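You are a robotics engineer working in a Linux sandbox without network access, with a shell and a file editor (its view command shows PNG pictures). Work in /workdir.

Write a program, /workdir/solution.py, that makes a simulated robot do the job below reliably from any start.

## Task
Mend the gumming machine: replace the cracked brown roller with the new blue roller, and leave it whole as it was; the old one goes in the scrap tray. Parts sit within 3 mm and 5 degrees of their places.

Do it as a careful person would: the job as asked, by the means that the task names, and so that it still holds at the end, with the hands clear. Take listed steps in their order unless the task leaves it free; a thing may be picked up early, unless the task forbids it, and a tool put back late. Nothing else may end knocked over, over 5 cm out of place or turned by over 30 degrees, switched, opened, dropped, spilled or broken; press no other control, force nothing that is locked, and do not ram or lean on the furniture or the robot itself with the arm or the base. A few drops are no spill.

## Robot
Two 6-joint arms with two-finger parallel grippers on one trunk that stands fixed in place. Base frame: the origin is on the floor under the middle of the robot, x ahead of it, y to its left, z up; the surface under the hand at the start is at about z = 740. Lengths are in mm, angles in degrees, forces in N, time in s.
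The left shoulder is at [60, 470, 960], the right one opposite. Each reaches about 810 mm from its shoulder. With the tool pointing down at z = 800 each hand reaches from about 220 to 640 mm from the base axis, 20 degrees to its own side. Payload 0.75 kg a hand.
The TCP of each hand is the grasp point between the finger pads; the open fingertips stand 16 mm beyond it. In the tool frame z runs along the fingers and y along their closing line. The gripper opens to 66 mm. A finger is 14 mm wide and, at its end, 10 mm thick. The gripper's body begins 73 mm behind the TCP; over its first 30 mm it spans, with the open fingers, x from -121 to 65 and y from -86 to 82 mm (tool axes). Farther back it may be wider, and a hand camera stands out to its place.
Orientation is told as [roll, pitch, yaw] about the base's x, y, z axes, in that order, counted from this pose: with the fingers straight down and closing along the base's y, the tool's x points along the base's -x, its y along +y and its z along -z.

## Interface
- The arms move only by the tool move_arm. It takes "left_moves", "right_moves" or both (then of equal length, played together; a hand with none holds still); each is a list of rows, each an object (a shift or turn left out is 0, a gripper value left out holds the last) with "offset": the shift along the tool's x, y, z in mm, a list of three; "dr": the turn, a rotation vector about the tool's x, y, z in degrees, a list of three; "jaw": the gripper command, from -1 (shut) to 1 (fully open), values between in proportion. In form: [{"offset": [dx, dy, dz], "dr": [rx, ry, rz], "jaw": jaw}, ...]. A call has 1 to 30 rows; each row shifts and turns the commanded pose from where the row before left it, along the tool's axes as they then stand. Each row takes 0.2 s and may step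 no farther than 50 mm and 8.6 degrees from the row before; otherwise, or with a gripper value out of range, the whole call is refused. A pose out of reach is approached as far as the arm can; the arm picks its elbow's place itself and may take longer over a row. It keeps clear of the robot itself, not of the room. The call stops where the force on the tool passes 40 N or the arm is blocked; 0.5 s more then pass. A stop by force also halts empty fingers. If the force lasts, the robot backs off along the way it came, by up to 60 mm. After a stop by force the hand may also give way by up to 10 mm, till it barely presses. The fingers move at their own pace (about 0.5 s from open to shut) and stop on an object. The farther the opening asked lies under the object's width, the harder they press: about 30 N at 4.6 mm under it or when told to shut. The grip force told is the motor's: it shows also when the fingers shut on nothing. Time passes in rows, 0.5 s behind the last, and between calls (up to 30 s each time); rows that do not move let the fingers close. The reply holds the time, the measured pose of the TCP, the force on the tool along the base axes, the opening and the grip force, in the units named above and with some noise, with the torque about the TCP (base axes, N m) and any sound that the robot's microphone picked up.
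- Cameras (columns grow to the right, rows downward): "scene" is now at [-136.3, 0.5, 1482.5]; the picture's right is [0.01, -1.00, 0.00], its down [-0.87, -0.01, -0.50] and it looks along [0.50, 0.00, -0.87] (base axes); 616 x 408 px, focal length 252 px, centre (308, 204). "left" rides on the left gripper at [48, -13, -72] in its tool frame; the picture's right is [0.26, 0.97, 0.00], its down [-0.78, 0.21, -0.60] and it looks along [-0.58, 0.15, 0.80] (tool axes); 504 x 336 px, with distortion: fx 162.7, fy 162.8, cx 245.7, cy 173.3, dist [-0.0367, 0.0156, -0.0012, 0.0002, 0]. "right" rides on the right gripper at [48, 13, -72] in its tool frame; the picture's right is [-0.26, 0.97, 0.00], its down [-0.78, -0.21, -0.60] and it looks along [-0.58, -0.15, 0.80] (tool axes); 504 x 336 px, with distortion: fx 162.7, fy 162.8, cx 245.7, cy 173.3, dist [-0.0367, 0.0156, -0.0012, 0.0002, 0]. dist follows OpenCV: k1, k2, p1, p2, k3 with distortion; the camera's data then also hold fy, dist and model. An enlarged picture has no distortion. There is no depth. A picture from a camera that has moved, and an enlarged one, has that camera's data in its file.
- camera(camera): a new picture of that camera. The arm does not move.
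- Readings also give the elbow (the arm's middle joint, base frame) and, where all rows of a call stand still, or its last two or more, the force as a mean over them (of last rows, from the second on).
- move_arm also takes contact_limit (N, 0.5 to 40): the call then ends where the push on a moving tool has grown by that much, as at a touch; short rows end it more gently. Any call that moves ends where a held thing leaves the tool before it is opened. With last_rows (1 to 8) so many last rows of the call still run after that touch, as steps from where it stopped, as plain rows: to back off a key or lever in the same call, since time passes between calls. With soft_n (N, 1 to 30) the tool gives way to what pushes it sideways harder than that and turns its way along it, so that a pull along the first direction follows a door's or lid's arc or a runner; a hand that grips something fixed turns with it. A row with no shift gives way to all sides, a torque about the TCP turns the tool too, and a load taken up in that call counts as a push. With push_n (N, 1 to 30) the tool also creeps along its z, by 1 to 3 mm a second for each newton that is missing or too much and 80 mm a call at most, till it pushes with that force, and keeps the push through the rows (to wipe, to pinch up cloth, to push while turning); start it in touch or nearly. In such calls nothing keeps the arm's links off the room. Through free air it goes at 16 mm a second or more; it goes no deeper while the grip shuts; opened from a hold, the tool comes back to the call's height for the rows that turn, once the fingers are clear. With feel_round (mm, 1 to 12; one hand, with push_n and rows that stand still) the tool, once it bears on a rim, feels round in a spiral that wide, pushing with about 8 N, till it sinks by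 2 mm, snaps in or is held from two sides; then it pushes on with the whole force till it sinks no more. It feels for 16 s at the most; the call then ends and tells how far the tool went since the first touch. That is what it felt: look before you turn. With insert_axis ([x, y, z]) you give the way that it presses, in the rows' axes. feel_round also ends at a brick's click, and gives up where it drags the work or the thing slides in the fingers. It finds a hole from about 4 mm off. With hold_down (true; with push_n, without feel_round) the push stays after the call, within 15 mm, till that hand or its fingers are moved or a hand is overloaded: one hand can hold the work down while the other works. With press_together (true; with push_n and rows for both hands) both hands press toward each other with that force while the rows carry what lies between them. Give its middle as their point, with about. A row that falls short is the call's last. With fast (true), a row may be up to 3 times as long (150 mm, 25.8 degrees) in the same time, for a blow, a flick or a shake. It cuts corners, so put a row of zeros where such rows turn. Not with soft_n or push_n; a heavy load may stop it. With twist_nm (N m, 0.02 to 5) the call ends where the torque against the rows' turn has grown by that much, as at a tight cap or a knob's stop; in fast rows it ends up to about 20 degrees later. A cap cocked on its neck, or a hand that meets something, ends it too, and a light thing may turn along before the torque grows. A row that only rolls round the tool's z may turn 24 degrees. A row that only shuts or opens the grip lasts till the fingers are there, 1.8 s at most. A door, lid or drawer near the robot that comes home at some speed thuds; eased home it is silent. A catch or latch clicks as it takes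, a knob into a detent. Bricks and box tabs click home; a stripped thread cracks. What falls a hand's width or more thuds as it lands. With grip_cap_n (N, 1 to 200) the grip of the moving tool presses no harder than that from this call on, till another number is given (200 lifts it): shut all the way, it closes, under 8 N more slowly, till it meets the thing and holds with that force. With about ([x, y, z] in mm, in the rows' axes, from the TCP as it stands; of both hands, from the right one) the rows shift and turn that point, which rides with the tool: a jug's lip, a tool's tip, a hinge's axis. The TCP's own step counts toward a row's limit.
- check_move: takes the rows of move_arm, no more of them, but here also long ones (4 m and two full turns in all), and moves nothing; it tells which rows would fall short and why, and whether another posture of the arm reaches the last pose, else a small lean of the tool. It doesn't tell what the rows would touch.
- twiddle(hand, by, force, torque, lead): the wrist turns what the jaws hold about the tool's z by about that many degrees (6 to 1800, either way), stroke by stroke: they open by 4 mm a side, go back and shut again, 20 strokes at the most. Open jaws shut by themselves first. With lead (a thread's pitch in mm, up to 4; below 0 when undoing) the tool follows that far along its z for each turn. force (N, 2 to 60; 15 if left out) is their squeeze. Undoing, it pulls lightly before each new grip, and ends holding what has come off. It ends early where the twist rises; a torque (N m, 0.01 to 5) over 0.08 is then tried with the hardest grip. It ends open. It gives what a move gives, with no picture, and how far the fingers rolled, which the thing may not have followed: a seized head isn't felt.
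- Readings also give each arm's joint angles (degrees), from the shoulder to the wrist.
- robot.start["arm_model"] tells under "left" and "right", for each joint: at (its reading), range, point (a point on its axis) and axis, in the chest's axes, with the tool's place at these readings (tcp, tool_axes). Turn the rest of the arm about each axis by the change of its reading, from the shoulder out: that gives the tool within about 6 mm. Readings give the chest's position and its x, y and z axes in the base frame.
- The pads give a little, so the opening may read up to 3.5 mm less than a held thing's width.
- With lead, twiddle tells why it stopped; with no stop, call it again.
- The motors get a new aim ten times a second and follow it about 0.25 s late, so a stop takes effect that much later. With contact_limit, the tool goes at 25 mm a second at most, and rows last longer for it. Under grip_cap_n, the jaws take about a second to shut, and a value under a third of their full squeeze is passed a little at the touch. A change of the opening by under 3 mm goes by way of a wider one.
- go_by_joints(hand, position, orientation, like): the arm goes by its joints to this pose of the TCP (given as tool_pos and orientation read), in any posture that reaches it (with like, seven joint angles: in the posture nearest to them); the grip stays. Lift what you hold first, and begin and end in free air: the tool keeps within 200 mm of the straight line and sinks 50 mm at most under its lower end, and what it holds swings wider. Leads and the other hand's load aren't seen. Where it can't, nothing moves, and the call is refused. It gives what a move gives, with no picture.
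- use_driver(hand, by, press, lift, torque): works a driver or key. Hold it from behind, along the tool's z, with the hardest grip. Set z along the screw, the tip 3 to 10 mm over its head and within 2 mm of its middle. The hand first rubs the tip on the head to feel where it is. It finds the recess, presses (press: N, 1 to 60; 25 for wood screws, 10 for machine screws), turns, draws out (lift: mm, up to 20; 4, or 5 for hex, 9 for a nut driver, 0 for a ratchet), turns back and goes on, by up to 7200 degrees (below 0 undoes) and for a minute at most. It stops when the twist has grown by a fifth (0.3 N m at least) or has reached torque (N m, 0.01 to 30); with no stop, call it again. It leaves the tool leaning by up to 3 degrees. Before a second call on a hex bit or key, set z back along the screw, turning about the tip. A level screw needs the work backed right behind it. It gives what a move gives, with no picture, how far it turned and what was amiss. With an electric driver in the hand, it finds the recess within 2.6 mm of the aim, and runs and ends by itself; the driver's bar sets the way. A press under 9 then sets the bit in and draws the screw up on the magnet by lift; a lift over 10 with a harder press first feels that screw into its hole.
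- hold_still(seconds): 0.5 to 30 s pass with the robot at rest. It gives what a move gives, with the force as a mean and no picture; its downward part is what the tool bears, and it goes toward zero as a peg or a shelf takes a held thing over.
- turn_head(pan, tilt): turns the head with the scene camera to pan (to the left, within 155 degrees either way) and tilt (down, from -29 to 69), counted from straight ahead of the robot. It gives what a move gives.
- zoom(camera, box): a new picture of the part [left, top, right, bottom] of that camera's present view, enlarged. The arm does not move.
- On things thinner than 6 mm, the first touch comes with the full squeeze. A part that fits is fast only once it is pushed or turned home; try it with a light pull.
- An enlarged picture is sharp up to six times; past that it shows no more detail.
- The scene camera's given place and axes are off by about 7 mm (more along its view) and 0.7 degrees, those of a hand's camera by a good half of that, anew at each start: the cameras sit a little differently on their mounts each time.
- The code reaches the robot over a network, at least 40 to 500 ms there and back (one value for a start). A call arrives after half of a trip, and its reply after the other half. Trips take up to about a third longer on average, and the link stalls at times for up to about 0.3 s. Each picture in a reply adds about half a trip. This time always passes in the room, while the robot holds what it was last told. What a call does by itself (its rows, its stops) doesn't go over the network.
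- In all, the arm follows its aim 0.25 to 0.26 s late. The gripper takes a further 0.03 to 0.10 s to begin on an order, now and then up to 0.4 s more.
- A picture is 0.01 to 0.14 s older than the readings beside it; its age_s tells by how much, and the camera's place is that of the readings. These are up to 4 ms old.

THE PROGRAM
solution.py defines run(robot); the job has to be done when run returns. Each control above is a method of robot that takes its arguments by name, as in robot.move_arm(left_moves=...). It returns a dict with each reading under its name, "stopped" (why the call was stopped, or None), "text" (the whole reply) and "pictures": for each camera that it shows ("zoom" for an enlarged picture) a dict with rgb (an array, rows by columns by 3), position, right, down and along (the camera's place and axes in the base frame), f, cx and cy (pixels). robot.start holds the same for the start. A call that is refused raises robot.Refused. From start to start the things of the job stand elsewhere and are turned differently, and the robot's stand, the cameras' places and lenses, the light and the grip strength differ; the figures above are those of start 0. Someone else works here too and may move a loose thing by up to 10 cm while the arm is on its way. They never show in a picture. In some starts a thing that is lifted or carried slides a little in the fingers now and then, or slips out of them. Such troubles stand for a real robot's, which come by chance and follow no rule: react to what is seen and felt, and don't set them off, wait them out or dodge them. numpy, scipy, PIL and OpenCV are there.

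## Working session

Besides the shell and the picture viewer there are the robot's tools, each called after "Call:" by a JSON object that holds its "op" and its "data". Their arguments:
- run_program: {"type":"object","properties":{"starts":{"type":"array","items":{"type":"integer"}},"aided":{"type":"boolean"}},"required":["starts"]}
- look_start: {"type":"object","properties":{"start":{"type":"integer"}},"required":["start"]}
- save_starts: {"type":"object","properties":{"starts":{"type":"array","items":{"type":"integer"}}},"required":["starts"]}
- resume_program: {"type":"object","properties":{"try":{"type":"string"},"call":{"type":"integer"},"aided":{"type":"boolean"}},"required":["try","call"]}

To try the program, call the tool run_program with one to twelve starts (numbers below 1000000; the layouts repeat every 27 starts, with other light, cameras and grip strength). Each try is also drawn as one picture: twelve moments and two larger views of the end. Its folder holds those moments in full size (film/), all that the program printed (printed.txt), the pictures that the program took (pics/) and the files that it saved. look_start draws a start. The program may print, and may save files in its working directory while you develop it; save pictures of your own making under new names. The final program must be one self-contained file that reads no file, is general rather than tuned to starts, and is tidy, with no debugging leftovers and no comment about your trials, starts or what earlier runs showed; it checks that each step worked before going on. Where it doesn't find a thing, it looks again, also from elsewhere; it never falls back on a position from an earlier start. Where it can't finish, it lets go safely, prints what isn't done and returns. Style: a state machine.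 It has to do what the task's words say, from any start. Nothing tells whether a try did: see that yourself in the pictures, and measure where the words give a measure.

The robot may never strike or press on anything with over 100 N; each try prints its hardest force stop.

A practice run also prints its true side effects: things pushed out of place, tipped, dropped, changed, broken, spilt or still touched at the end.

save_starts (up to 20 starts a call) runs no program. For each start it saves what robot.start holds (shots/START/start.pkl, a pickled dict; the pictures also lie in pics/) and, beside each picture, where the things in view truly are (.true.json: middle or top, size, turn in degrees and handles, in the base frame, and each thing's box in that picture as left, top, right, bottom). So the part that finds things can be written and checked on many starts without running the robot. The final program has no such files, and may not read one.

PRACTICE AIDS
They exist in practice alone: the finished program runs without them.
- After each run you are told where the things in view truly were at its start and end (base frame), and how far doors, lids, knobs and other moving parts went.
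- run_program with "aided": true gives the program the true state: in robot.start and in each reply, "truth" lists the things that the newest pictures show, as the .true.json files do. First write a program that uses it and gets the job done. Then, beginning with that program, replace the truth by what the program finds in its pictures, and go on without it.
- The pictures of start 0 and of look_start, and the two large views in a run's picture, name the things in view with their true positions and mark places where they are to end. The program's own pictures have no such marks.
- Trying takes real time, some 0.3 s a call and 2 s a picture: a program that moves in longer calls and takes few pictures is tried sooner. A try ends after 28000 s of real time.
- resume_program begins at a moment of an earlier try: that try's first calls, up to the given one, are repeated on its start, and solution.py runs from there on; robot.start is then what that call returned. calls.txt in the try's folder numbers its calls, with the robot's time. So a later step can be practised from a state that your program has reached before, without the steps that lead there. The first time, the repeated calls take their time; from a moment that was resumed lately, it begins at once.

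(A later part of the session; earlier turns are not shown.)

```bash
cd /workdir/dev; cat a48.py; echo ------; cat a52.py; echo -----; cat off3.py | head -80; echo ----; cat off4.py; echo; cat devlog.py inject.py
```

```text
exec(open('off4.py').read())
import os
F=last_fits()
def replay_find(run,s,n,name):
    "find a part anew in the survey that ended at call n, with the close pictures which that survey took"
    D,W=state_at(run,s,n); was=W.poses.pop(name,None); M=inv(W.poses['machine'])
    Z_=[x for x in D['log'][:n] if x[0] in('zoom','camera')]; closes=[view_of(W,D['pic'](k)) for k in range(D['k'],len(Z_))]
    def snap(cam,pts,margin=1.25):
        ok=[v for v in closes if v.inside(v.pixels(apply(inv(W.camera('scene')),pts))).mean()>0.85]
        return max(ok or closes[:1],key=lambda v:v.f[0])
    W.snap=snap; del F[:]; r=W.find(name,D['wide'])
    best=sorted(F,key=lambda f:-f.count[name]*(f.support[name]-.3))[:4]
    print(run,s,n,name,r,(M@W.poses[name])[:3,3] if r else '', 'tilt %.0f'%np.degrees(np.arccos(W.poses[name][2,2])) if r else '','was',None if was is None else (M@was)[:3,3],' | '.join('%.2f/%d brass %.2f/%d'%(f.support[name],f.count[name],f.support['brass'],f.count['brass']) for f in best),flush=True)
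    return D,W
if __name__=='__main__':
  for a in [(20,42,162,'steel roller'),(20,43,47,'left cap'),(20,28,231,'brown roller'),(20,29,128,'pipe')]: replay_find(*a)
  for s in (31,33,39,36):
    L=open(f'/workdir/runs/020_start{s}/log.txt').read().split('\n'); name=None
    for l in L:
        m=re.match(r'\d+ INJECTED ([a-z ]+) \[',l)
        if m: name=m[1]
        m=name and re.match(r'(\d+)   pose '+name,l)
        if m: replay_find(20,s,int(m[1]),name); name=None
------
exec(open('a48.py').read().split("if __name__")[0])
for s in (28,41,43,44,45,46,54):
    L=open(f'/workdir/runs/022_start{s}/log.txt').read().split('\n'); name=None
    for l in L:
        m=re.match(r'\d+ INJECTED ([a-z ]+) \[',l)
        if m: name=m[1]
        m=name and re.match(r'(\d+)   pose '+name,l)
        if m: print(l); replay_find(22,s,int(m[1]),name); name=None
-----
exec(open('/workdir/dev/off2.py').read())
import copy
def load_run(run,s):
    D=pickle.load(open(f'/workdir/runs/{run:03d}_start{s}/log.pkl','rb'))
    fs=sorted(glob.glob(f'/workdir/runs/{run:03d}_start{s}/pics/*.png'),key=lambda f:int(f.split('/')[-1].split('_')[0]))
    def pic(k):
        f=fs[3+k]
        p={a:(np.array(v) if isinstance(v,list) else v) for a,v in json.load(open(f[:-4]+'.json')).items()}
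        p['rgb']=np.array(Image.open(f).convert('RGB')); p['file']=f.split('/')[-1][:-4]; return p
    D['pic']=pic; D['s']=s; D['npics']=len(fs)-3
    return D
def restore(D,L):
    r=Fake(D['s']); hands={k:Hand(r,k) for k in ('left','right')}
    for k,h in hands.items():
        vars(h).update(copy.deepcopy(L['hands'][k])); last=h.sightings.pop()
        loads=h.loads; h.loads=last[1]; h.note(h.forward(last[0]),last[2],last[3]-np.diag([0.25]*3+[0.07]*3)**2); h.loads=loads
    W=World(r,hands); W.lens=View(D['pic'](0),'scene',1); W.scene_error=L['scene_error']; W.poses=dict(L['poses']); W.colour=dict(L['colour'])
    r.queue=[D['pic'](k) for k in range(L['pic'],min(L['pic']+2,D['npics']))]
    return W
def last_fits():
    out=[]; init=Fit.__init__
    def f(self,*a,**k): init(self,*a,**k); out.append(self)
    Fit.__init__=f; return out
----
exec(open('/workdir/dev/off3.py').read())
import re
def state_at(run,s,n):
    "world as it was at the survey that ended at call n"
    D=load_run(run,s); L=[L for L in D['looks'] if L['n']<=n][-1]; W=restore(D,L)
    for h in W.hands.values(): h.read=pose((240,-h.sign*470,1060),POINTING_DOWN); h.held=None
    W.bench,W.clutter=D['maps'][0][1],D['maps'][0][2].astype(np.float32)
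    M=W.poses['machine']; W.fixtures=cv2.dilate(cv2.morphologyEx((W.clutter>0).astype(np.uint8), cv2.MORPH_CLOSE, disc(25)), disc(10))
    for line in open(f'/workdir/runs/{run:03d}_start{s}/log.txt'):
        m=re.match(r'(\d+)   pose ([a-z ]+) \[(.*?)\] (\S+)',line)
        if m and int(m[1])==n: W.poses[m[2]]=flat(*apply(M,np.array(m[3].split(),float)),float(m[4]))
    Z_=[x for x in D['log'][:n] if x[0] in('zoom','camera')]; k=len(Z_)
    while Z_[k-1][1]['camera']!='scene' or Z_[k-1][1]['box'][2]-Z_[k-1][1]['box'][0]<300: k-=1
    D['k']=k-1; D['wide']=view_of(W,D['pic'](k-1)); return D,W
def show_map(W,H=None):
    H=np.maximum(W.clutter,height_map(W.poses.items())) if H is None else H
    im=np.zeros(H.shape+(3,),np.uint8); im[W.bench>0]=(90,80,60); im[H>0]=(60,160,60); im[W.clutter>0]=(200,60,60); im[W.clutter>100]=(255,150,150)
    return cv2.resize(im[::-1,::-1],None,fx=1.2,fy=1.2,interpolation=cv2.INTER_NEAREST)



import pickle, time, traceback, os
np.set_printoptions(precision=1, suppress=True, linewidth=220)
_L = open('log.txt', 'w'); _S = dict(n=0, truth={}, draws=0, t=0, log=[], views=[])
def note(*a): print(_S['n'], *a, file=_L, flush=True)
_print = print
class Logged:
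    def __init__(s, robot): s.r, s.start, s.Refused = robot, robot.start, robot.Refused
    def __getattr__(s, name):
        def call(**kw):
            r = getattr(s.r, name)(**kw); _S['n'] += 1
            _S['pics'] = _S.get('pics', 0) + (name in ('zoom', 'camera'))
            _S['log'].append((name, kw, {k: v for k, v in r.items() if k not in ('pictures', 'text')}))
            if r.get('truth'): _S['truth'] = r['truth']
            if r.get('stopped'): note('STOP', r['stopped'])
            if r.get('heard'): note('HEARD', r['heard'])
            return r
        return call
def save_fit(fit, tag):
    n = 0; ids = []; sets = fit.edges()
    for v in fit.views:
        im = np.clip(v.rgb * [200, 185, 165], 0, 255).astype(np.uint8).copy()
        for e in sets:
            if e.view is v:
                miss, quality = e.matches(np.full(len(e.pixel), 3.5))
                for i, (p, r) in enumerate(zip(e.pixel, e.span)):
                    good = quality[i] > .12 and abs(miss[i]) < 1.5
                    c = (0, 255, 0) if good else (0, 120, 255) if e.hidden[i] else (255, 0, 255)
                    a, b = (p - .25 * r) * 16, (p + .25 * r) * 16
                    cv2.line(im, tuple(a.astype(int)), tuple(b.astype(int)), c, 1, cv2.LINE_AA, 4)
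                n += len(e.pixel)
        cv2.putText(im, tag, (4, 16), 0, .5, (255, 255, 0), 1)
        cv2.imwrite('fit%03d.jpg' % _S['draws'], im[..., ::-1]); ids.append(_S['draws']); _S['draws'] += 1
    return ids
TRUE = {'blue roller': 'new blue roller', 'brown roller': 'cracked brown roller', 'steel roller': 'steel roller', 'pipe': 'gum pipe', 'left cap': 'keeper cap', 'right cap': 'keeper cap', 'tray': 'scrap tray', 'rest': 'roller rest'}
def vs_truth(name, T, M):
    ts = [t for t in _S['truth'] if t['name'] == TRUE.get(name)]
    if not ts or 'M' not in _S: return ''
    p = apply(inv(M), T[:3, 3]) + _S['M']
    t = min(ts, key=lambda t: np.linalg.norm(t['centre'] - p))
    if name == 'tray': return 'err%s' % np.r_[(p - t['centre'])[:2], wrap(yaw_of(T) - yaw_of(M) - t['yaw'], 180)]
    return 'err%s' % np.r_[p - t['centre'], wrap(yaw_of(T) - yaw_of(M) - 90 - t['yaw'], 180)] + (' tilt %d/%d' % (np.degrees(np.arccos(np.clip(T[2, 2], -1, 1))), t['tilt']) if kind_of(name) in ('cap', 'pipe') and (t['tilt'] or T[2, 2] < 0.99) else '')
_fit_init = Fit.__init__
def _init(self, *a, **k):
    t = time.process_time(); _fit_init(self, *a, **k)
    ids = save_fit(self, '%d %s %s' % (_S['n'], _S.get('state'), self.fitted[0]))
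    n = self.fitted[0]
    note('  fit', ids, n, 'sc %.2f' % self.score, ' '.join('%s%.2f/%d' % (k[:3], v, self.count[k]) for k, v in list(self.support.items()) if self.count[k] > 3 and (k in self.fitted or k == 'brass')), 'x', self.u * self.spread,
         vs_truth(n, self.frames[n], self.frames['machine']) if 'machine' in self.frames else '', '%.1fs' % (time.process_time() - t))
Fit.__init__ = _init
import copy
_look = World.look
def look(self, hand, loose=(), from_afar=False):
    _S.setdefault('looks', []).append(dict(n=_S['n'], pic=_S['pics'], state=_S.get('state'), side=hand.side, loose=tuple(loose), afar=from_afar, poses=dict(self.poses),
        scene_error=self.scene_error, colour=dict(self.colour), hands={s: copy.deepcopy({k: v for k, v in vars(h).items() if k in
        'read opening mount told_mount held grip loads faults sightings'.split()}) for s, h in self.hands.items()}))
    return _look(self, hand, loose, from_afar)
World.look = look
_nudge = Drive.nudge
def nudge(self, goal, share=0.7, gain=0.2):
    _nudge(self, goal, share, gain); J = _S['job']; M = inv(J.world.poses['machine'])
    T = M @ (self.tool @ self.grip if self.held else self.tool)
    note('   ', 'creep' if gain == 0 else 'nudge', T[:3, 3], 'miss', gap(goal, self.read), 'lift %.1f' % self.lift, 'op', self.opening)
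Drive.nudge = nudge
def _wrap(name):
    f = getattr(Job, name)
    def g(self):
        _S['state'] = name; m = self.move
        note(name.upper(), (m.name, m.hand.side) if m and name not in ('survey', 'choose') else ''); t = time.process_time()
        try: r = f(self)
        except Setback as e: note('SETBACK', e); raise
        W = self.world; M = inv(W.poses['machine']) if 'machine' in W.poses else None
        if name == 'choose' and r and self.move:
            m = self.move; d = lambda T: np.r_[(M @ T)[:3, 3], yaw_of(T), np.degrees(np.arcsin((M @ T)[:2, 2]))]
            note(' move', m.name, m.hand.side, 'cost %.1f' % m.cost, 'take', d(W.poses[m.name] @ m.taken @ m.grip), 'put', d(m.place @ m.grip), '%.1fs' % (time.process_time() - t))
        if name == 'survey':
            for n, T in W.poses.items():
                if n != 'machine': note('  pose', n, (M @ T)[:3, 3], '%.1f' % yaw_of(T), vs_truth(n, T, W.poses['machine']))
            _S.setdefault('maps', []).append((dict(W.poses), W.bench.copy(), W.clutter.astype(np.uint16)))
        if name in _S.get('stop', ()): return None
        return r
    g.__name__ = name; setattr(Job, name, g)
for _n in [n for n in 'prepare calibrate survey search choose reach grasp lift carry lay align insert release recover give_up'.split() if hasattr(Job, n)]: _wrap(_n)
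def run(robot):
    for t in robot.start.get('truth', []):
        if t['name'] == 'steel roller': _S['M'] = np.array(t['centre']) - [0, 0, 79]
    J = _S['job'] = Job(Logged(robot))
    try: J.run()
    except Exception: note(traceback.format_exc()); print(traceback.format_exc()[-600:])
    finally:
        pickle.dump(dict(log=_S['log'], looks=_S.get('looks'), slids=_S.get('slids'), maps=_S.get('maps', [])[:1], faults={s: h.faults for s, h in J.hands.items()}), open('log.pkl', 'wb'))
        print('calls', _S['n'], 'cpu %.0f' % time.process_time())
_slid = World.slid
def slid(self, name, view):
    Fit.__init__ = _fit_init; T = self.poses[name]
    try: r = _slid(self, name, view)
    finally: Fit.__init__ = _init
    note('SLID' if r else '  not slid', name, (inv(T) @ self.poses[name])[:3, 3], vs_truth(name, self.poses[name], self.poses['machine']))
    _S.setdefault('slids', []).append(dict(_S['looks'][-1], n=_S['n'], pic=_S['pics'] - 1, poses=dict(self.poses, **{name: T}), name=name, camera=view.camera,
        hands={s: copy.deepcopy({k: v for k, v in vars(h).items() if k in 'read opening mount told_mount held grip loads faults sightings'.split()}) for s, h in self.hands.items()}))
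    return r
World.slid = slid
MOST_MOVES, MOST_SETBACKS = 26, 7
_send = Drive.send
def send(self, aims, opening=None):
    J = _S.get('job')
    if J and 'drops' not in _S:
        rng = np.random.default_rng(int(J.robot.start['pictures']['scene']['rgb'].sum()))
        _S['drops'] = {int(k): rng.uniform(0.1, 1) for k in (rng.integers(1, 6), rng.integers(7, 13))}
    if J and _S.get('state') == 'carry' and self.held and J.moves in _S['drops'] and len(aims) > 1:
        k = min(int(_S['drops'].pop(J.moves) * len(aims)), len(aims) - 1)
        _send(self, aims[:k]); _send(self, aims[k:k + 2], min(self.opening + 9, 66)); _send(self, [self.aim] * 2, 0)
        note('INJECTED', self.held, (inv(J.world.poses['machine']) @ self.tool)[:3, 3])
        raise Setback('dropped on purpose')
    _send(self, aims, opening)
Drive.send = send
```

```bash
cd /workdir/dev; cat p4_vision.py
```

```text
# ---------------------------------------------------------------- pictures

def ramp(value, zero, one):
    return np.clip((value - zero) / (one - zero), 0, 1)


def tones(rgb):
    """Redness, yellowness and log brightness of colours that are given relative to the bench's."""
    log = np.log(np.maximum(rgb, 0) + 0.03)
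    return log[..., 0] - log[..., 1], log[..., 1] - log[..., 2], log.mean(-1)


def likeness(material, rgb):
    """How well colours (relative to the bench's) suit a material, from 0 to 1."""
    red, yellow, light = tones(rgb)
    lit = ramp(light, -1.7, -1.35)
    if material == 'red':
        return ramp(red, 0.35, 0.7) * ramp(yellow, 0.6, 0.4)
    if material == 'blue':
        return ramp(red, -0.2, -0.4) * ramp(yellow, -0.3, -0.5) * ramp(light, -2.2, -1.9)
    if material == 'green':
        return ramp(red, -0.085, -0.16) * ramp(yellow, -0.42, -0.3) * lit
    if material == 'yellow':
        return ramp(yellow, 0.5, 0.9) * ramp(light, -1.3, -1.0)
    if material == 'brass':
        return ramp(yellow, 0.2, 0.5) * ramp(red, 0.7, 0.5)
    if material == 'wood':
        return ramp(yellow, 0.08, 0.18) * ramp(yellow, 0.7, 0.5) * ramp(red, 0.5, 0.35) * lit
    if material == 'brown':
        return ramp(red + yellow, 0.0, 0.2) * ramp(light, -0.35, -0.6) * ramp(red, 0.7, 0.5) * ramp(yellow, 0.9, 0.7)
    if material == 'black':
        return ramp(light, -0.95, -1.3) * ramp(np.hypot(red + 0.05, yellow + 0.1), 0.3, 0.18)
    pale = ramp(np.hypot(red + 0.04, yellow + 0.06), 0.3, 0.15)
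    if material == 'white':
        return pale * ramp(red + yellow, 0.02, -0.13) * ramp(red, -0.19, -0.13) * ramp(light, -1.3, -0.9)
    return pale * lit


class View:
    """A picture with its lens, its colours taken relative to the bench's."""

    def __init__(self, picture, camera, bench):
        self.camera = camera
        rgb = picture['rgb'] / np.asarray(bench)
        blue = rgb[..., 2]
        white = ramp(rgb.min(2), 0.9, 1.0) * ramp(blue / rgb.max(2).clip(0.1), 0.85, 0.95)
        glare = (white * ramp(blue, 1.1, 1.25))[..., None]
        self.rgb = ((1 - glare) * rgb + glare * rgb[..., 2:] * (0.84, 0.9, 1)).astype(np.float32)
        self.size = np.array(self.rgb.shape[1::-1])
        self.f = np.array([picture['f'], picture.get('fy', picture['f'])])
        self.centre = np.array([picture['cx'], picture['cy']]) - 0.5
        self.dist = picture.get('dist', np.zeros(5))
        u, _, vt = np.linalg.svd(np.c_[picture['right'], picture['down'], picture['along']])
        self.told = pose(picture['position'], u @ vt)

    def pixels(self, points):
        """Where points in the camera's frame show."""
        depth = np.maximum(points[..., 2], 1.0)
        x, y = points[..., 0] / depth, points[..., 1] / depth
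        if np.any(self.dist):
            k1, k2, p1, p2 = self.dist[:4]
            r2 = np.minimum(x * x + y * y, 4.0)
            gain = 1 + k1 * r2 + k2 * r2 * r2
            x, y = x * gain + 2 * p1 * x * y + p2 * (r2 + 2 * x * x), y * gain + p1 * (r2 + 2 * y * y) + 2 * p2 * x * y
        return np.stack([x, y], -1) * self.f + self.centre

    def inside(self, pixels, margin=3):
        return np.all((pixels >= margin) & (pixels <= self.size - 1 - margin), -1)


def sample(image, pixels):
    """The image's values at an array of pixel places."""
    spots = pixels.reshape(-1, 2).astype(np.float32)
    padded = np.zeros((-(-len(spots) // 1024) * 1024, 2), np.float32)
    padded[:len(spots)] = spots
    values = cv2.remap(image, padded.reshape(-1, 1024, 2), None, cv2.INTER_LINEAR, borderMode=cv2.BORDER_REPLICATE)
    return values.reshape(len(padded), -1)[:len(spots)].reshape(pixels.shape[:-1] + image.shape[2:])


# ---------------------------------------------------------------- fitting models to pictures

COLOURED = ('red', 'blue', 'green', 'yellow', 'brass', 'wood', 'brown', 'black')


class Edges:
    """The edge points of some shapes that a view should show, and how they move with a fit's unknowns."""

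    def __init__(self, view, shapes, fitted, frames, nudged):
        self.view = view
        to_camera = inv(frames[view.camera])
        found = []
        for name in fitted:
            shape, T = shapes[name], to_camera @ frames[name]
            index, point, outward, rim = shape.outline(inv(T)[:3, 3])
            place = apply(T, point)
            keep = (place[:, 2] > 15) & view.inside(view.pixels(place))
            index, point, place = index[keep], point[keep], place[keep]
            rates = [(apply(inv(other[view.camera]) @ other[name], point) - place) / 1e-3 for other in nudged]
            found.append((place, outward[keep] @ T[:3, :3].T, shape.tangent[index] @ T[:3, :3].T, rim[keep],
                          shape.material[index], shape.length[index], np.full(len(index), name, 'U16'),
                          np.stack(rates, -1)))
        place, outward, tangent, rim, material, length, owner, rate = map(np.concatenate, zip(*found))
        aside = outward * np.maximum(place[:, 2:] / view.f[0], 0.8)
        rays = np.vstack([place - aside, place + aside])
        reach, seen = np.full(len(rays), np.inf), np.full(len(rays), '', 'U8')
        for name, shape in shapes.items():
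            T = inv(frames[name]) @ frames[view.camera]
            t, what = shape.hits(T[:3, 3], rays @ T[:3, :3].T)
            seen = np.where(t < reach, what, seen)
            reach = np.minimum(t, reach)
        ahead = ((1 - reach) * np.linalg.norm(rays, axis=1)).reshape(2, -1)
        within, beyond = seen.reshape(2, -1)
        keep = (within == material) & (ahead[0] < 7) & (ahead[1] < 3)
        keep &= ~(rim & (beyond == material) & (ahead[1] > -4))
        pixel = view.pixels(place)
        span = (view.pixels(place + 0.1 * tangent) - pixel) * 10 * length[:, None]
        keep &= np.linalg.norm(span, axis=1) > 0.7
        normal = unit(span) @ [[0, 1], [-1, 0]]
        normal *= np.where(np.sum((view.pixels(place + 0.1 * outward) - pixel) * normal, 1) < 0, -1, 1)[:, None]
        self.place, self.rate, self.pixel = place[keep], rate[keep], pixel[keep]
        self.normal, self.span = normal[keep], span[keep]
        self.material, self.beyond, self.owner = material[keep], beyond[keep], owner[keep]
        self.weight = np.clip(np.linalg.norm(self.span, axis=1) / 6, 0.2, 1)
        self.contrasted = (self.material != self.beyond) & np.isin(self.material, (*COLOURED, 'white'))
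        moved = view.pixels(self.place[:, None] + 1e-3 * self.rate.transpose(0, 2, 1)) - self.pixel[:, None]
        self.slope = np.einsum('nkc,nc->nk', moved, self.normal) / 1e-3

    def rough_scores(self, changes, blur):
        """For each change of the unknowns: how well coloured outlines meet the picture, blurred by so many pixels."""
        scores = np.zeros(len(changes))
        for material in set(self.material[self.contrasted]):
            index = np.flatnonzero(self.contrasted & (self.material == material))
            index = index[::-(-len(index) // 150)]
            share = self.weight[self.contrasted & (self.material == material)].sum() ** 0.5
            pixel = self.view.pixels(self.place[index] + np.einsum('nck,pk->pnc', self.rate[index], changes))
            chance = cv2.GaussianBlur(likeness(material, self.view.rgb).astype(np.float32), (0, 0), blur * 0.6)
            aside = self.normal[index] * blur
            gain = (sample(chance, pixel - aside) - sample(chance, pixel + aside)) * self.view.inside(pixel, 0)
            scores += gain @ self.weight[index] * share / self.weight[index].sum()
        return scores

    def evidence(self, reach):
        """Offsets along each point's normal, in pixels, and how much like its edge the picture looks at each."""
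        pitch = np.maximum(reach / 20, 0.5)[:, None]
        offsets = np.arange(-26, 27) * pitch
        line = self.pixel[:, None] + offsets[..., None] * self.normal[:, None]
        span = self.span * np.minimum(1, 12 / np.linalg.norm(self.span, axis=1, keepdims=True))
        colour = sum(sample(self.view.rgb, line + share * span[:, None]) for share in (-0.4, -0.2, 0, 0.2, 0.4)) / 5
        rise = ndimage.gaussian_filter1d(colour, 1.5, axis=1, order=1)
        level = ndimage.gaussian_filter1d(colour.mean(2), 4, axis=1) + 0.3
        contrast = np.linalg.norm(rise, axis=2) * 5 / level
        inner, outer = np.roll(colour, 4, 1), np.roll(colour, -4, 1)
        suits = np.ones_like(contrast)
        for material in set(self.material):
            rows = self.material == material
            within = likeness(material, inner[rows])
            without = likeness(material, outer[rows])
            same = (self.beyond[rows] == material)[:, None]
            if material in COLOURED:
                suits[rows] = np.where(same, 0.5 * within * without, np.clip(1.5 * (within - without), 0, 1))
            elif material == 'white':
                suits[rows] = 0.4 * likeness('metal', inner[rows]) + 0.6 * np.clip(1.5 * (within - without), 0, 1)
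            else:
                suits[rows] = 0.7 * within
            if material != 'black':
                suits[rows] *= 1 - 0.8 * likeness('black', outer[rows])
        for material in set(self.beyond) & set(COLOURED):
            rows = (self.beyond == material) & (self.material != material)
            suits[rows] *= 0.4 + 0.6 * likeness(material, outer[rows])
        valid = self.view.inside(line, 2) & (np.abs(offsets) <= np.maximum(reach, 2)[:, None])
        self.hidden = (self.material != 'black') & (likeness('black', inner[:, 26]) > 0.5)
        return offsets, contrast * valid, contrast / (contrast + 0.12) * suits * valid

    def matches(self, reach):
        """The best edge near each point: its offset in pixels and its quality."""
        offsets, contrast, score = self.evidence(reach)
        left, right = np.roll(contrast, 1, 1), np.roll(contrast, -1, 1)
        peak = (contrast >= left) & (contrast > right) & (left > 0) & (right > 0)
        near = np.exp(-0.5 * (offsets / np.maximum(0.6 * reach, 1.5)[:, None]) ** 2)
        best = np.argmax(score * peak * near, 1)
        at = np.arange(len(best)), best
        shift = 0.5 * (left[at] - right[at]) / np.minimum(left[at] - 2 * contrast[at] + right[at], -1e-9)
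        return offsets[at] + np.clip(shift, -0.5, 0.5) * (offsets[:, 1] - offsets[:, 0]), (score * peak)[at]


class Fit:
    """Fits unknowns x (each with a prior spread about 0) so that the shapes meet the views.
    place(x) gives the pose of each shape and each camera by name; shapes that aren't fitted only hide others.
    For each shape and each material, count tells how much edge should show, and support which share of it does."""

    def __init__(self, views, shapes, fitted, place, spread, rough=True, seed=0):
        self.views, self.shapes, self.fitted = views, shapes, fitted
        self.spread = np.asarray(spread, float)
        self.place = lambda u: place(u * self.spread)
        self.u = np.zeros(len(self.spread))
        self.random = np.random.default_rng(seed)
        scatter = np.eye(len(self.u))
        if rough:
            scatter = self.search_colours(scatter)
        self.search_edges(scatter)
        self.refine()
        self.frames = self.place(self.u)
        borne_out = sum(self.support[name] * self.count[name] for name in fitted)
        self.score = borne_out / (sum(self.count[name] for name in fitted) + 2)

    def merit(self, name):
        """How much of the views a shape explains, less what it claims in vain."""
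        return self.count[name] * (self.support[name] - 0.3)

    def edges(self):
        frames = self.place(self.u)
        nudged = [self.place(self.u + 1e-3 * d) for d in np.eye(len(self.u))]
        sets = [Edges(view, self.shapes, self.fitted, frames, nudged) for view in self.views]
        return [e for e in sets if len(e.pixel)]

    def anneal(self, score, scatter, mean, count=400):
        """One round of a random search: the mean and scatter of the best changes tried."""
        tried = mean + self.random.standard_normal((count, len(self.u))) @ scatter.T
        tried[0] = mean
        value = score(tried)
        value -= 0.01 * np.ptp(value) * np.sum((self.u + tried) ** 2, 1) / np.sqrt(len(self.u))
        best = tried[np.argsort(-value)[:count // 12]]
        centre = np.average(best, 0, np.linspace(1, 0.1, len(best)))
        return centre, np.linalg.cholesky(0.65 * np.cov(best.T).reshape(len(mean), -1) + 0.35 * scatter @ scatter.T)

    def search_colours(self, scatter):
        """Finds the unknowns roughly, by the colours. Returns the scatter that is left."""
        scatter = scatter * 1.3
        for _ in range(3):
            sets, mean = self.edges(), np.zeros(len(self.u))
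            for _ in range(4):
                blurs = [np.clip(0.6 * np.median(np.linalg.norm(e.slope @ scatter, axis=1)), 1.5, 14) for e in sets]
                mean, scatter = self.anneal(
                    lambda tried: sum((e.rough_scores(tried, b) for e, b in zip(sets, blurs)), np.zeros(len(tried))),
                    scatter, mean)
            self.u = self.u + mean
        return np.linalg.cholesky(2 * scatter @ scatter.T + 0.01 * np.eye(len(self.u)))

    def search_edges(self, scatter):
        """Finds the unknowns more closely, by the edges within that scatter."""
        sets, mean = self.edges(), np.zeros(len(self.u))
        if not sets:
            return
        slope, weight = np.vstack([e.slope for e in sets]), np.concatenate([e.weight for e in sets])
        reach = np.clip(3 * np.linalg.norm(slope @ scatter, axis=1), 4, 40)
        parts = np.split(reach, np.cumsum([len(e.pixel) for e in sets])[:-1])
        offsets, _, table = map(np.vstack, zip(*[e.evidence(r) for e, r in zip(sets, parts)]))
        pitch, rows = offsets[:, 1] - offsets[:, 0], np.arange(len(table))
        for blur in (4, 4, 3, 3, 2, 2, 1.5, 1.5, 1, 1, 1, 1):
            soft = ndimage.gaussian_filter1d(table, blur, axis=1, mode='constant')

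            def score(tried):
                return soft[rows, np.clip(np.rint(tried @ slope.T / pitch).astype(int) + 26, 0, 52)] @ weight
            mean, scatter = self.anneal(score, scatter, mean)
        self.u = self.u + mean

    def refine(self):
        """Fits the nearest edges by robust least squares, and counts how many of them are met."""
        self.information = np.eye(len(self.u))
        self.support, self.count = defaultdict(float), defaultdict(float)
        for width in (8, 5, 3.5):
            sets = self.edges()
            if not sets:
                return
            offset, quality = map(np.concatenate, zip(*[e.matches(np.full(len(e.pixel), width)) for e in sets]))
            slope, weight = np.vstack([e.slope for e in sets]), np.concatenate([e.weight for e in sets])
            noise = np.concatenate([np.hypot(0.6, 0.25 * e.view.f[0] / e.place[:, 2]) for e in sets])
            change = np.zeros(len(self.u))
            for scale in (width / 2, width / 3, 1.2, 1, 1):
                miss = (offset - slope @ change) / noise
                trust = weight * quality / (1 + (miss / scale) ** 2) ** 2 / noise ** 2 / 2
                self.information = slope.T @ (slope * trust[:, None]) + np.eye(len(self.u))
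                change = np.linalg.solve(self.information, slope.T @ (trust * offset) - self.u)
            self.u = self.u + change
        met = ramp(quality, 0.05, 0.3) * ramp(np.abs(offset - slope @ change) / noise, 3, 1.5)
        shown = weight * ~np.concatenate([e.hidden for e in sets])
        for labels in (np.concatenate([e.owner for e in sets]), np.concatenate([e.material for e in sets])):
            for label in set(labels):
                self.count[label] = float(shown[labels == label].sum())
                self.support[label] = float((met * shown)[labels == label].sum() / (self.count[label] + 2))
```

```bash
cd /workdir/dev; awk '$1>=108 && $1<=125' ../runs/024_start98/log.txt | cut -c1-220 | head -90; cat off2.py | head -60
```

```text
108     creep [ -0.2   0.9 120.5] miss [ 0.2  0.9 -4.1  0.5  0.5 -0.2] lift 0.3 op 17.2
109     creep [ -0.3   0.5 122.6] miss [ 0.1  0.5 -4.   0.4  0.6 -0.1] lift 1.7 op 17.2
110     creep [  0.3  -1.1 126.9] miss [ 0.7 -1.  -1.9 -0.1  0.4 -0.1] lift 3.1 op 17.2
111     creep [  0.2  -0.9 131. ] miss [ 0.4 -0.8 -2.  -0.2  0.2 -0.1] lift 2.5 op 17.2
112     creep [ -0.1  -0.7 138.3] miss [ 0.3 -0.7  1.5  0.2  0.6 -0.1] lift 2.3 op 18.2
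113 STOP stopped in row 2 (left hand): the held thing left the tool; the commanded pose is now the measured one
113 SETBACK stopped in row 2 (left hand): the held thing left the tool; the commanded pose is now the measured one
113 RECOVER ('pipe', 'left')
117 SURVEY 
119   fit [44] tray sc 0.74 tra0.76/65 x [ 0.  0. -0.] err[ 0.3 -1.1 -0.4] 0.4s
119   fit [45] rest sc 0.73 res0.74/159 x [ 0. -0.  0.] err[  0.2  -0.1 -10.   -0.5] 0.5s
119   fit [46] blue roller sc 0.62 blu0.69/17 bra0.62/7 x [-0.  -0.1  0. ] err[-0.6 -0.  -0.9 -0.1] 0.4s
120   fit [47] pipe sc 0.57 pip0.58/167 x [  2.9  -1.1  -1.6  16.2 -24.8   7.9] err[  53.5 -486.1 -105.6   10.9] tilt 29/0 0.4s
120   fit [48] pipe sc 0.53 pip0.53/166 x [ 0.7 19.1 -3.6 10.5 -5.1 -1.5] err[  53.8 -465.9 -106.     6.3] tilt 51/0 0.4s
120   fit [49] pipe sc 0.77 pip0.78/136 x [ 5.1 -4.6  0.8  0.8  7.2 15.7] err[  54.6 -489.6 -107.     9.5] tilt 52/0 0.4s
120   fit [50] pipe sc 0.56 pip0.56/171 x [ 0.5 -5.7  2.3 -9.7 -1.6 12.6] err[  52.8 -490.7 -104.5    9.6] tilt 87/0 0.4s
120   fit [51] pipe sc 0.37 pip0.38/166 x [  1.1   1.    1.9 -10.6  -4.   -9.8] err[   4.6 -444.4  -40.9   14.9] tilt 18/0 0.4s
120   fit [52] pipe sc 0.39 pip0.40/165 x [  2.1   1.4   0.6 -14.2  11.4  -1.3] err[   4.4 -444.2  -40.6   15.1] tilt 34/0 0.4s
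120   fit [53] pipe sc 0.43 pip0.44/140 x [  0.6   2.2   2.1  -0.1   0.2 -13. ] err[   4.7 -442.8  -41.    16. ] tilt 52/0 0.3s
120   fit [54] pipe sc 0.39 pip0.39/167 x [-2.2  1.4  0.8  9.1 -1.4 -9.4] err[   4.2 -444.5  -40.4   15.9] tilt 92/0 0.4s
120   fit [55] pipe sc 0.46 pip0.46/165 x [  0.4  -1.4  -0.    2.  -17.2   1.6] err[   4.3 -446.1  -43.4   15.3] tilt 25/0 0.4s
120   fit [56] pipe sc 0.38 pip0.39/165 x [ 2.1 -0.1 -0.2  2.5 16.2  0.2] err[   5.3 -445.   -41.7   15. ] tilt 34/0 0.4s
120   fit [57] pipe sc 0.44 pip0.45/140 x [ 1.6 -0.1  1.9  0.1  5.1  3.1] err[   6.1 -444.5  -42.8   15.5] tilt 52/0 0.4s
120   fit [58] pipe sc 0.39 pip0.40/166 x [-1.4  0.5  1.6 -2.2 -9.8  3.1] err[   5.1 -444.5  -41.5   15.9] tilt 80/0 0.4s
120   fit [59] pipe sc 0.48 pip0.49/168 x [  2.4  -6.9  -1.6  17.4 -13.3  11.6] err[   5.9 -451.9  -44.6   13.4] tilt 21/0 0.4s
120   fit [60] pipe sc 0.30 pip0.30/167 x [ 1.   6.4 -1.3  9.1 -2.4 -1.7] err[   5.3 -438.5  -43.2    5. ] tilt 48/0 0.4s
120   fit [61] pipe sc 0.43 pip0.44/140 x [ 2.5 -2.9  1.8  1.4  6.9 22.6] err[   6.6 -447.8  -43.5   14. ] tilt 52/0 0.4s
120   fit [62] pipe sc 0.38 pip0.38/169 x [ -1.4  -4.8   1.6 -13.8   2.5  16.9] err[   5.2 -449.7  -41.6   13.4] tilt 90/0 0.4s
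120   fit [63] pipe sc 0.29 pip0.29/178 x [ 2.9 -1.8 -0.2  5.5 -2.3  5.1] err[   5.9 -447.4  -42.7   -8.9] tilt 11/0 0.4s
120   fit [64] pipe sc 0.36 pip0.36/160 x [ 1.9  4.7 -1.5 26.8  5.3 -0.9] err[   7.1 -441.1  -44.1    2.8] tilt 37/0 0.4s
120   fit [65] pipe sc 0.30 pip0.30/130 x [ 0.6 -3.1  2.  -0.2  1.4  0.5] err[   4.7 -448.   -41.1  -13.7] tilt 48/0 0.4s
120   fit [66] pipe sc 0.32 pip0.32/166 x [-1.3 -2.4  1.6 -1.9 -1.3  1.4] err[   4.7 -447.1  -41.1  -12.3] tilt 89/0 0.4s
120   fit [67] pipe sc 0.34 pip0.35/172 x [  3.   10.3  -0.4 -13.5  -6.3 -10.9] err[  10.2 -438.4  -48.4  -42.1] tilt 43/0 0.4s
120   fit [68] pipe sc 0.37 pip0.37/155 x [  1.9  11.2  -1.1 -15.5   4.6   0.2] err[  10.  -436.9  -48.1  -40. ] tilt 59/0 0.5s
120   fit [69] pipe sc 0.47 pip0.48/127 x [  4.4 -17.    2.2  -0.9  -0.9 -13.4] err[   0.8 -460.9  -36.   -38. ] tilt 52/0 0.4s
120   fit [70] pipe sc 0.35 pip0.35/172 x [ -0.9  12.5   1.8  10.8   7.2 -10.6] err[  10.3 -435.6  -48.5  -39.7] tilt 89/0 0.4s
120   fit [71] pipe sc 0.57 pip0.58/166 x [  2.9  -1.2  -1.6  16.1 -24.8   7.9] err[  53.5 -486.2 -105.6   10.9] tilt 29/0 0.4s
120   fit [72] pipe sc 0.54 pip0.54/166 x [ 1.  -2.8 -2.3  8.1 -6.4 -1.2] err[  52.9 -487.8 -104.9    4.8] tilt 52/0 0.4s
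120   fit [73] pipe sc 0.77 pip0.78/136 x [ 5.  -3.7  0.8  0.8  7.2 16.4] err[  54.6 -488.7 -107.    10. ] tilt 52/0 0.4s
120   fit [74] pipe sc 0.55 pip0.55/172 x [ 0.9 -6.1  2.5 -9.6 -0.3 12.1] err[  53.  -491.1 -104.9    9.3] tilt 88/0 0.4s
120   fit [75] pipe sc 0.39 pip0.40/166 x [  1.4  -0.7   1.6 -10.5  -4.6  -9.6] err[   5.4 -445.7  -41.9   15.1] tilt 19/0 0.4s
120   fit [76] pipe sc 0.39 pip0.39/165 x [  2.1   1.4   0.6 -14.2  11.3  -1.3] err[   4.4 -444.2  -40.6   15.1] tilt 34/0 0.4s
120   fit [77] pipe sc 0.44 pip0.45/140 x [ -0.3   0.9   2.1  -0.1   0.3 -12.9] err[   4.7 -444.4  -41.1   16. ] tilt 52/0 0.4s
120   fit [78] pipe sc 0.37 pip0.38/166 x [-2.3  2.1  0.7  9.3  1.6 -9.1] err[   3.9 -444.   -39.9   15.9] tilt 95/0 0.4s
120   fit [79] pipe sc 0.49 pip0.50/166 x [  0.9  -2.1  -0.6   2.  -15.5   1.9] err[   4.9 -446.5  -44.2   15.6] tilt 24/0 0.4s
120   fit [80] pipe sc 0.38 pip0.39/165 x [ 2.1 -0.1 -0.2  2.5 16.2  0.2] err[   5.3 -445.   -41.8   15. ] tilt 34/0 0.4s
120   fit [81] pipe sc 0.45 pip0.45/140 x [1.9 0.4 1.9 0.1 5.1 3.6] err[   6.1 -443.9  -42.9   15.8] tilt 52/0 0.4s
120   fit [82] pipe sc 0.43 pip0.44/140 x [ -1.6  -1.    1.3  -1.1 -39.2   2.9] err[   5.2 -446.   -41.7   15.5] tilt 52/0 0.4s
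120   fit [83] pipe sc 0.48 pip0.49/167 x [  2.4  -6.9  -1.6  17.4 -13.3  11.6] err[   5.9 -451.9  -44.6   13.4] tilt 21/0 0.4s
120   fit [84] pipe sc 0.31 pip0.31/167 x [ 1.1  7.5 -1.3  8.5 13.9  1.2] err[   5.3 -437.5  -43.2    5.7] tilt 31/0 0.4s
120   fit [85] pipe sc 0.53 pip0.54/140 x [ 2.9 -0.8 -0.   1.2  6.6 24.5] err[   5.6 -445.7  -45.1   15.5] tilt 51/0 0.4s
120   fit [86] pipe sc 0.42 pip0.42/167 x [  0.9  -3.7   1.8 -12.3  -6.   15.9] err[   5.4 -448.7  -43.9   12.9] tilt 82/0 0.4s
120   fit [87] pipe sc 0.36 pip0.36/171 x [ 2.8  6.5 -1.6 22.9 -6.6 18.3] err[   7.7 -440.1  -46.4    5. ] 0.5s
120   fit [88] pipe sc 0.33 pip0.33/151 x [ 2.  -1.1 -0.6 19.6  2.8 -1.1] err[   5.2 -446.1  -41.7   -1.6] tilt 40/0 0.4s
120   fit [89] pipe sc 0.35 pip0.35/120 x [ 2.1 -8.4  2.  -0.3  0.5  3.4] err[   4.4 -453.4  -40.6  -11.5] tilt 48/0 0.4s
120   fit [90] pipe sc 0.35 pip0.35/176 x [ 0.5 -2.9  3.1  2.1 -1.5 -3.6] err[   5.9 -448.5  -42.6  -16.5] tilt 87/0 0.4s
120   fit [91] pipe sc 0.35 pip0.35/170 x [  3.2   8.8  -0.5 -12.3   7.1 -12.6] err[   9.8 -439.8  -47.8  -42.3] tilt 41/0 0.4s
120   fit [92] pipe sc 0.35 pip0.35/146 x [ 2.   1.6 -1.2 -6.3  3.9  0.6] err[   6.3 -444.4  -43.2  -31.2] tilt 53/0 0.4s
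120   fit [93] pipe sc 0.46 pip0.46/140 x [  4.6  -9.9   2.1  -1.   -1.2 -17.8] err[   3.6 -455.5  -39.6  -42.6] tilt 51/0 0.4s
120   fit [94] pipe sc 0.35 pip0.35/171 x [ -0.8  11.8   1.9  10.5  -0.1 -11.7] err[  10.  -436.3  -48.2  -40.3] tilt 83/0 0.4s
120   fit [95] pipe sc 0.47 pip0.47/168 x [  0.3  -1.2   0.2   0.4 -12.1   0.1] err[  34.3 -473.4  -80.1   11.1] tilt 18/0 0.4s
120   fit [96] pipe sc 0.43 pip0.44/169 x [ 0.4 -1.2  0.2  0.1 25.1 -0.1] err[  34.1 -473.5  -79.9   10.9] tilt 24/0 0.4s
120   fit [97] pipe sc 0.58 pip0.59/137 x [ 0.2 -0.4  0.3  0.1  5.6  0.2] err[  34.2 -472.6  -80.    11. ] tilt 51/0 0.3s
120   fit [98] pipe sc 0.46 pip0.47/168 x [-0.8 -1.4 -0.2 -0.   3.4  0.3] err[  33.9 -473.8  -79.6   11. ] tilt 93/0 0.4s
120   fit [99] pipe sc 0.48 pip0.49/167 x [ -0.2  -2.2   0.8  -0.4 -12.   -0.4] err[  34.  -474.6  -79.8   10.5] tilt 17/0 0.4s
120   fit [100] pipe sc 0.44 pip0.45/169 x [ 0.4 -1.4  0.3  0.1 28.6 -0.1] err[  34.1 -473.7  -79.9   10.8] tilt 21/0 0.3s
120   fit [101] pipe sc 0.58 pip0.59/137 x [ 0.1 -0.4  0.3  0.1  5.6  0.1] err[  34.2 -472.6  -80.    11. ] tilt 51/0 0.3s
120   fit [102] pipe sc 0.46 pip0.46/168 x [-0.8 -1.4 -0.1 -0.1  4.2  0.3] err[  33.9 -473.8  -79.6   11. ] tilt 94/0 0.4s
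120   fit [103] pipe sc 0.55 pip0.56/168 x [ -0.4  -2.    0.3   0.1 -11.    0.3] err[  34.3 -474.7  -80.9   11. ] tilt 17/0 0.4s
120   fit [104] pipe sc 0.44 pip0.45/169 x [ 0.4 -2.1  0.5 -0.1 27.3 -0.1] err[  34.7 -474.8  -80.6   10.5] tilt 22/0 0.4s
120   fit [105] pipe sc 0.59 pip0.60/137 x [ 0.1 -0.6  0.3  0.1  5.6  0.3] err[  34.7 -473.2  -80.7   10.8] tilt 51/0 0.4s
120   fit [106] pipe sc 0.47 pip0.48/170 x [-0.8 -1.6 -0.2 -0.1  0.6  0.5] err[  34.5 -474.4  -80.3   10.8] tilt 90/0 0.4s
120   fit [107] pipe sc 0.52 pip0.53/167 x [ -0.9  -2.4   0.5  -0.3 -10.2   0.1] err[  33.9 -475.2  -80.8   10.7] tilt 16/0 0.4s
120   fit [108] pipe sc 0.45 pip0.45/169 x [ 0.4 -2.1  0.5 -0.1 28.7 -0.2] err[  34.7 -474.8  -80.6   10.5] tilt 21/0 0.4s
120   fit [109] pipe sc 0.59 pip0.60/137 x [ 0.1 -0.6  0.3  0.1  5.6  0.3] err[  34.7 -473.1  -80.7   10.8] tilt 51/0 0.3s
120   fit [110] pipe sc 0.46 pip0.46/169 x [-0.8 -1.6 -0.2 -0.2  2.1  0.5] err[  34.5 -474.3  -80.4   10.8] tilt 92/0 0.4s
120   fit [111] left cap sc 0.61 lef0.71/12 x [-0. -0.  0.] err[-0.4  0.1  0.  -0.3] 0.2s
120   fit [112] right cap sc 0.53 rig0.62/12 x [-0.2  0.  -0. ] err[-0.3 -0.7  0.  -0.4] 0.2s
120   pose brown roller [ 0.  0. 46.] 0.4 err[0. 0. 0. 0.]
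120   pose steel roller [ 0.  0. 79.] 0.4 err[0. 0. 0. 0.]
120   pose tray [  11.3 -278.1    0. ] -90.0 err[ 0.3 -1.1 -0.4]
120   pose rest [ 19.2 312.9   0. ] -6.1 err[  0.2  -0.1 -10.   -0.5]
120   pose blue roller [ 49.4 319.   26.1] 85.4 err[-0.6 -0.  -0.9 -0.1]
120   pose pipe [  34.3 -474.7   32.1] 11.4 err[  34.3 -474.7  -80.9   11. ] tilt 17/0
120   pose left cap [-119.4  150.1   12. ] 29.2 err[-0.4  0.1  0.  -0.3]
120   pose right cap [ -80.3 -180.7   12. ] 0.1 err[-0.3 -0.7  0.  -0.4]
120 CHOOSE 
120  move steel roller right cost 11.3 take [ 0.   1.9 84.7 90.4 -0.   8. ] put [-100.   -13.1   20.7   90.     0.1    8. ] 6.6s
120 REACH ('steel roller', 'right')
122   fit [113] machine sc 0.69 res0.59/90 mac0.76/118 bro0.87/19 ste0.67/55 bra0.00/4 x [-0.1  0.2  0.4 -0.   0.1 -0.1]  1.2s
import sys,pickle,glob,numpy as np,cv2
from util import *
for f in ('p1_geometry','p2_shapes','p3_models','p4_vision','p5_arm','p6_hand','p7_world','p8_plan'): exec(open(f'/workdir/dev/{f}.py').read(),globals())
np.set_printoptions(precision=1,suppress=True,linewidth=200)
class Fake:
    def __init__(s,start): s.start=pickle.load(open(f'/workdir/shots/{start%27}/start.pkl','rb')); s.queue=[]
    def zoom(s,**k): return {'pictures':{'zoom':s.queue.pop(0)}}
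def world_of(run,start):
    "World with machine found, from the first pictures of a run"
    P=pics(run,start); r=Fake(start); hands={s:Hand(r,s) for s in ('left','right')}
    for h in hands.values(): h.read=pose((240,-h.sign*470,1060),POINTING_DOWN)
    W=World(r,hands); i=[k for k,p in enumerate(P) if 'scene' in p['file']][-1]
    W.lens=View(P[i],'scene',1); r.queue=P[i+1:i+3]
    assert W.find_machine()
    return W,P
def view_of(W,p,cam='scene'): return View(p,cam,W.bench_colour(cam,p))
```

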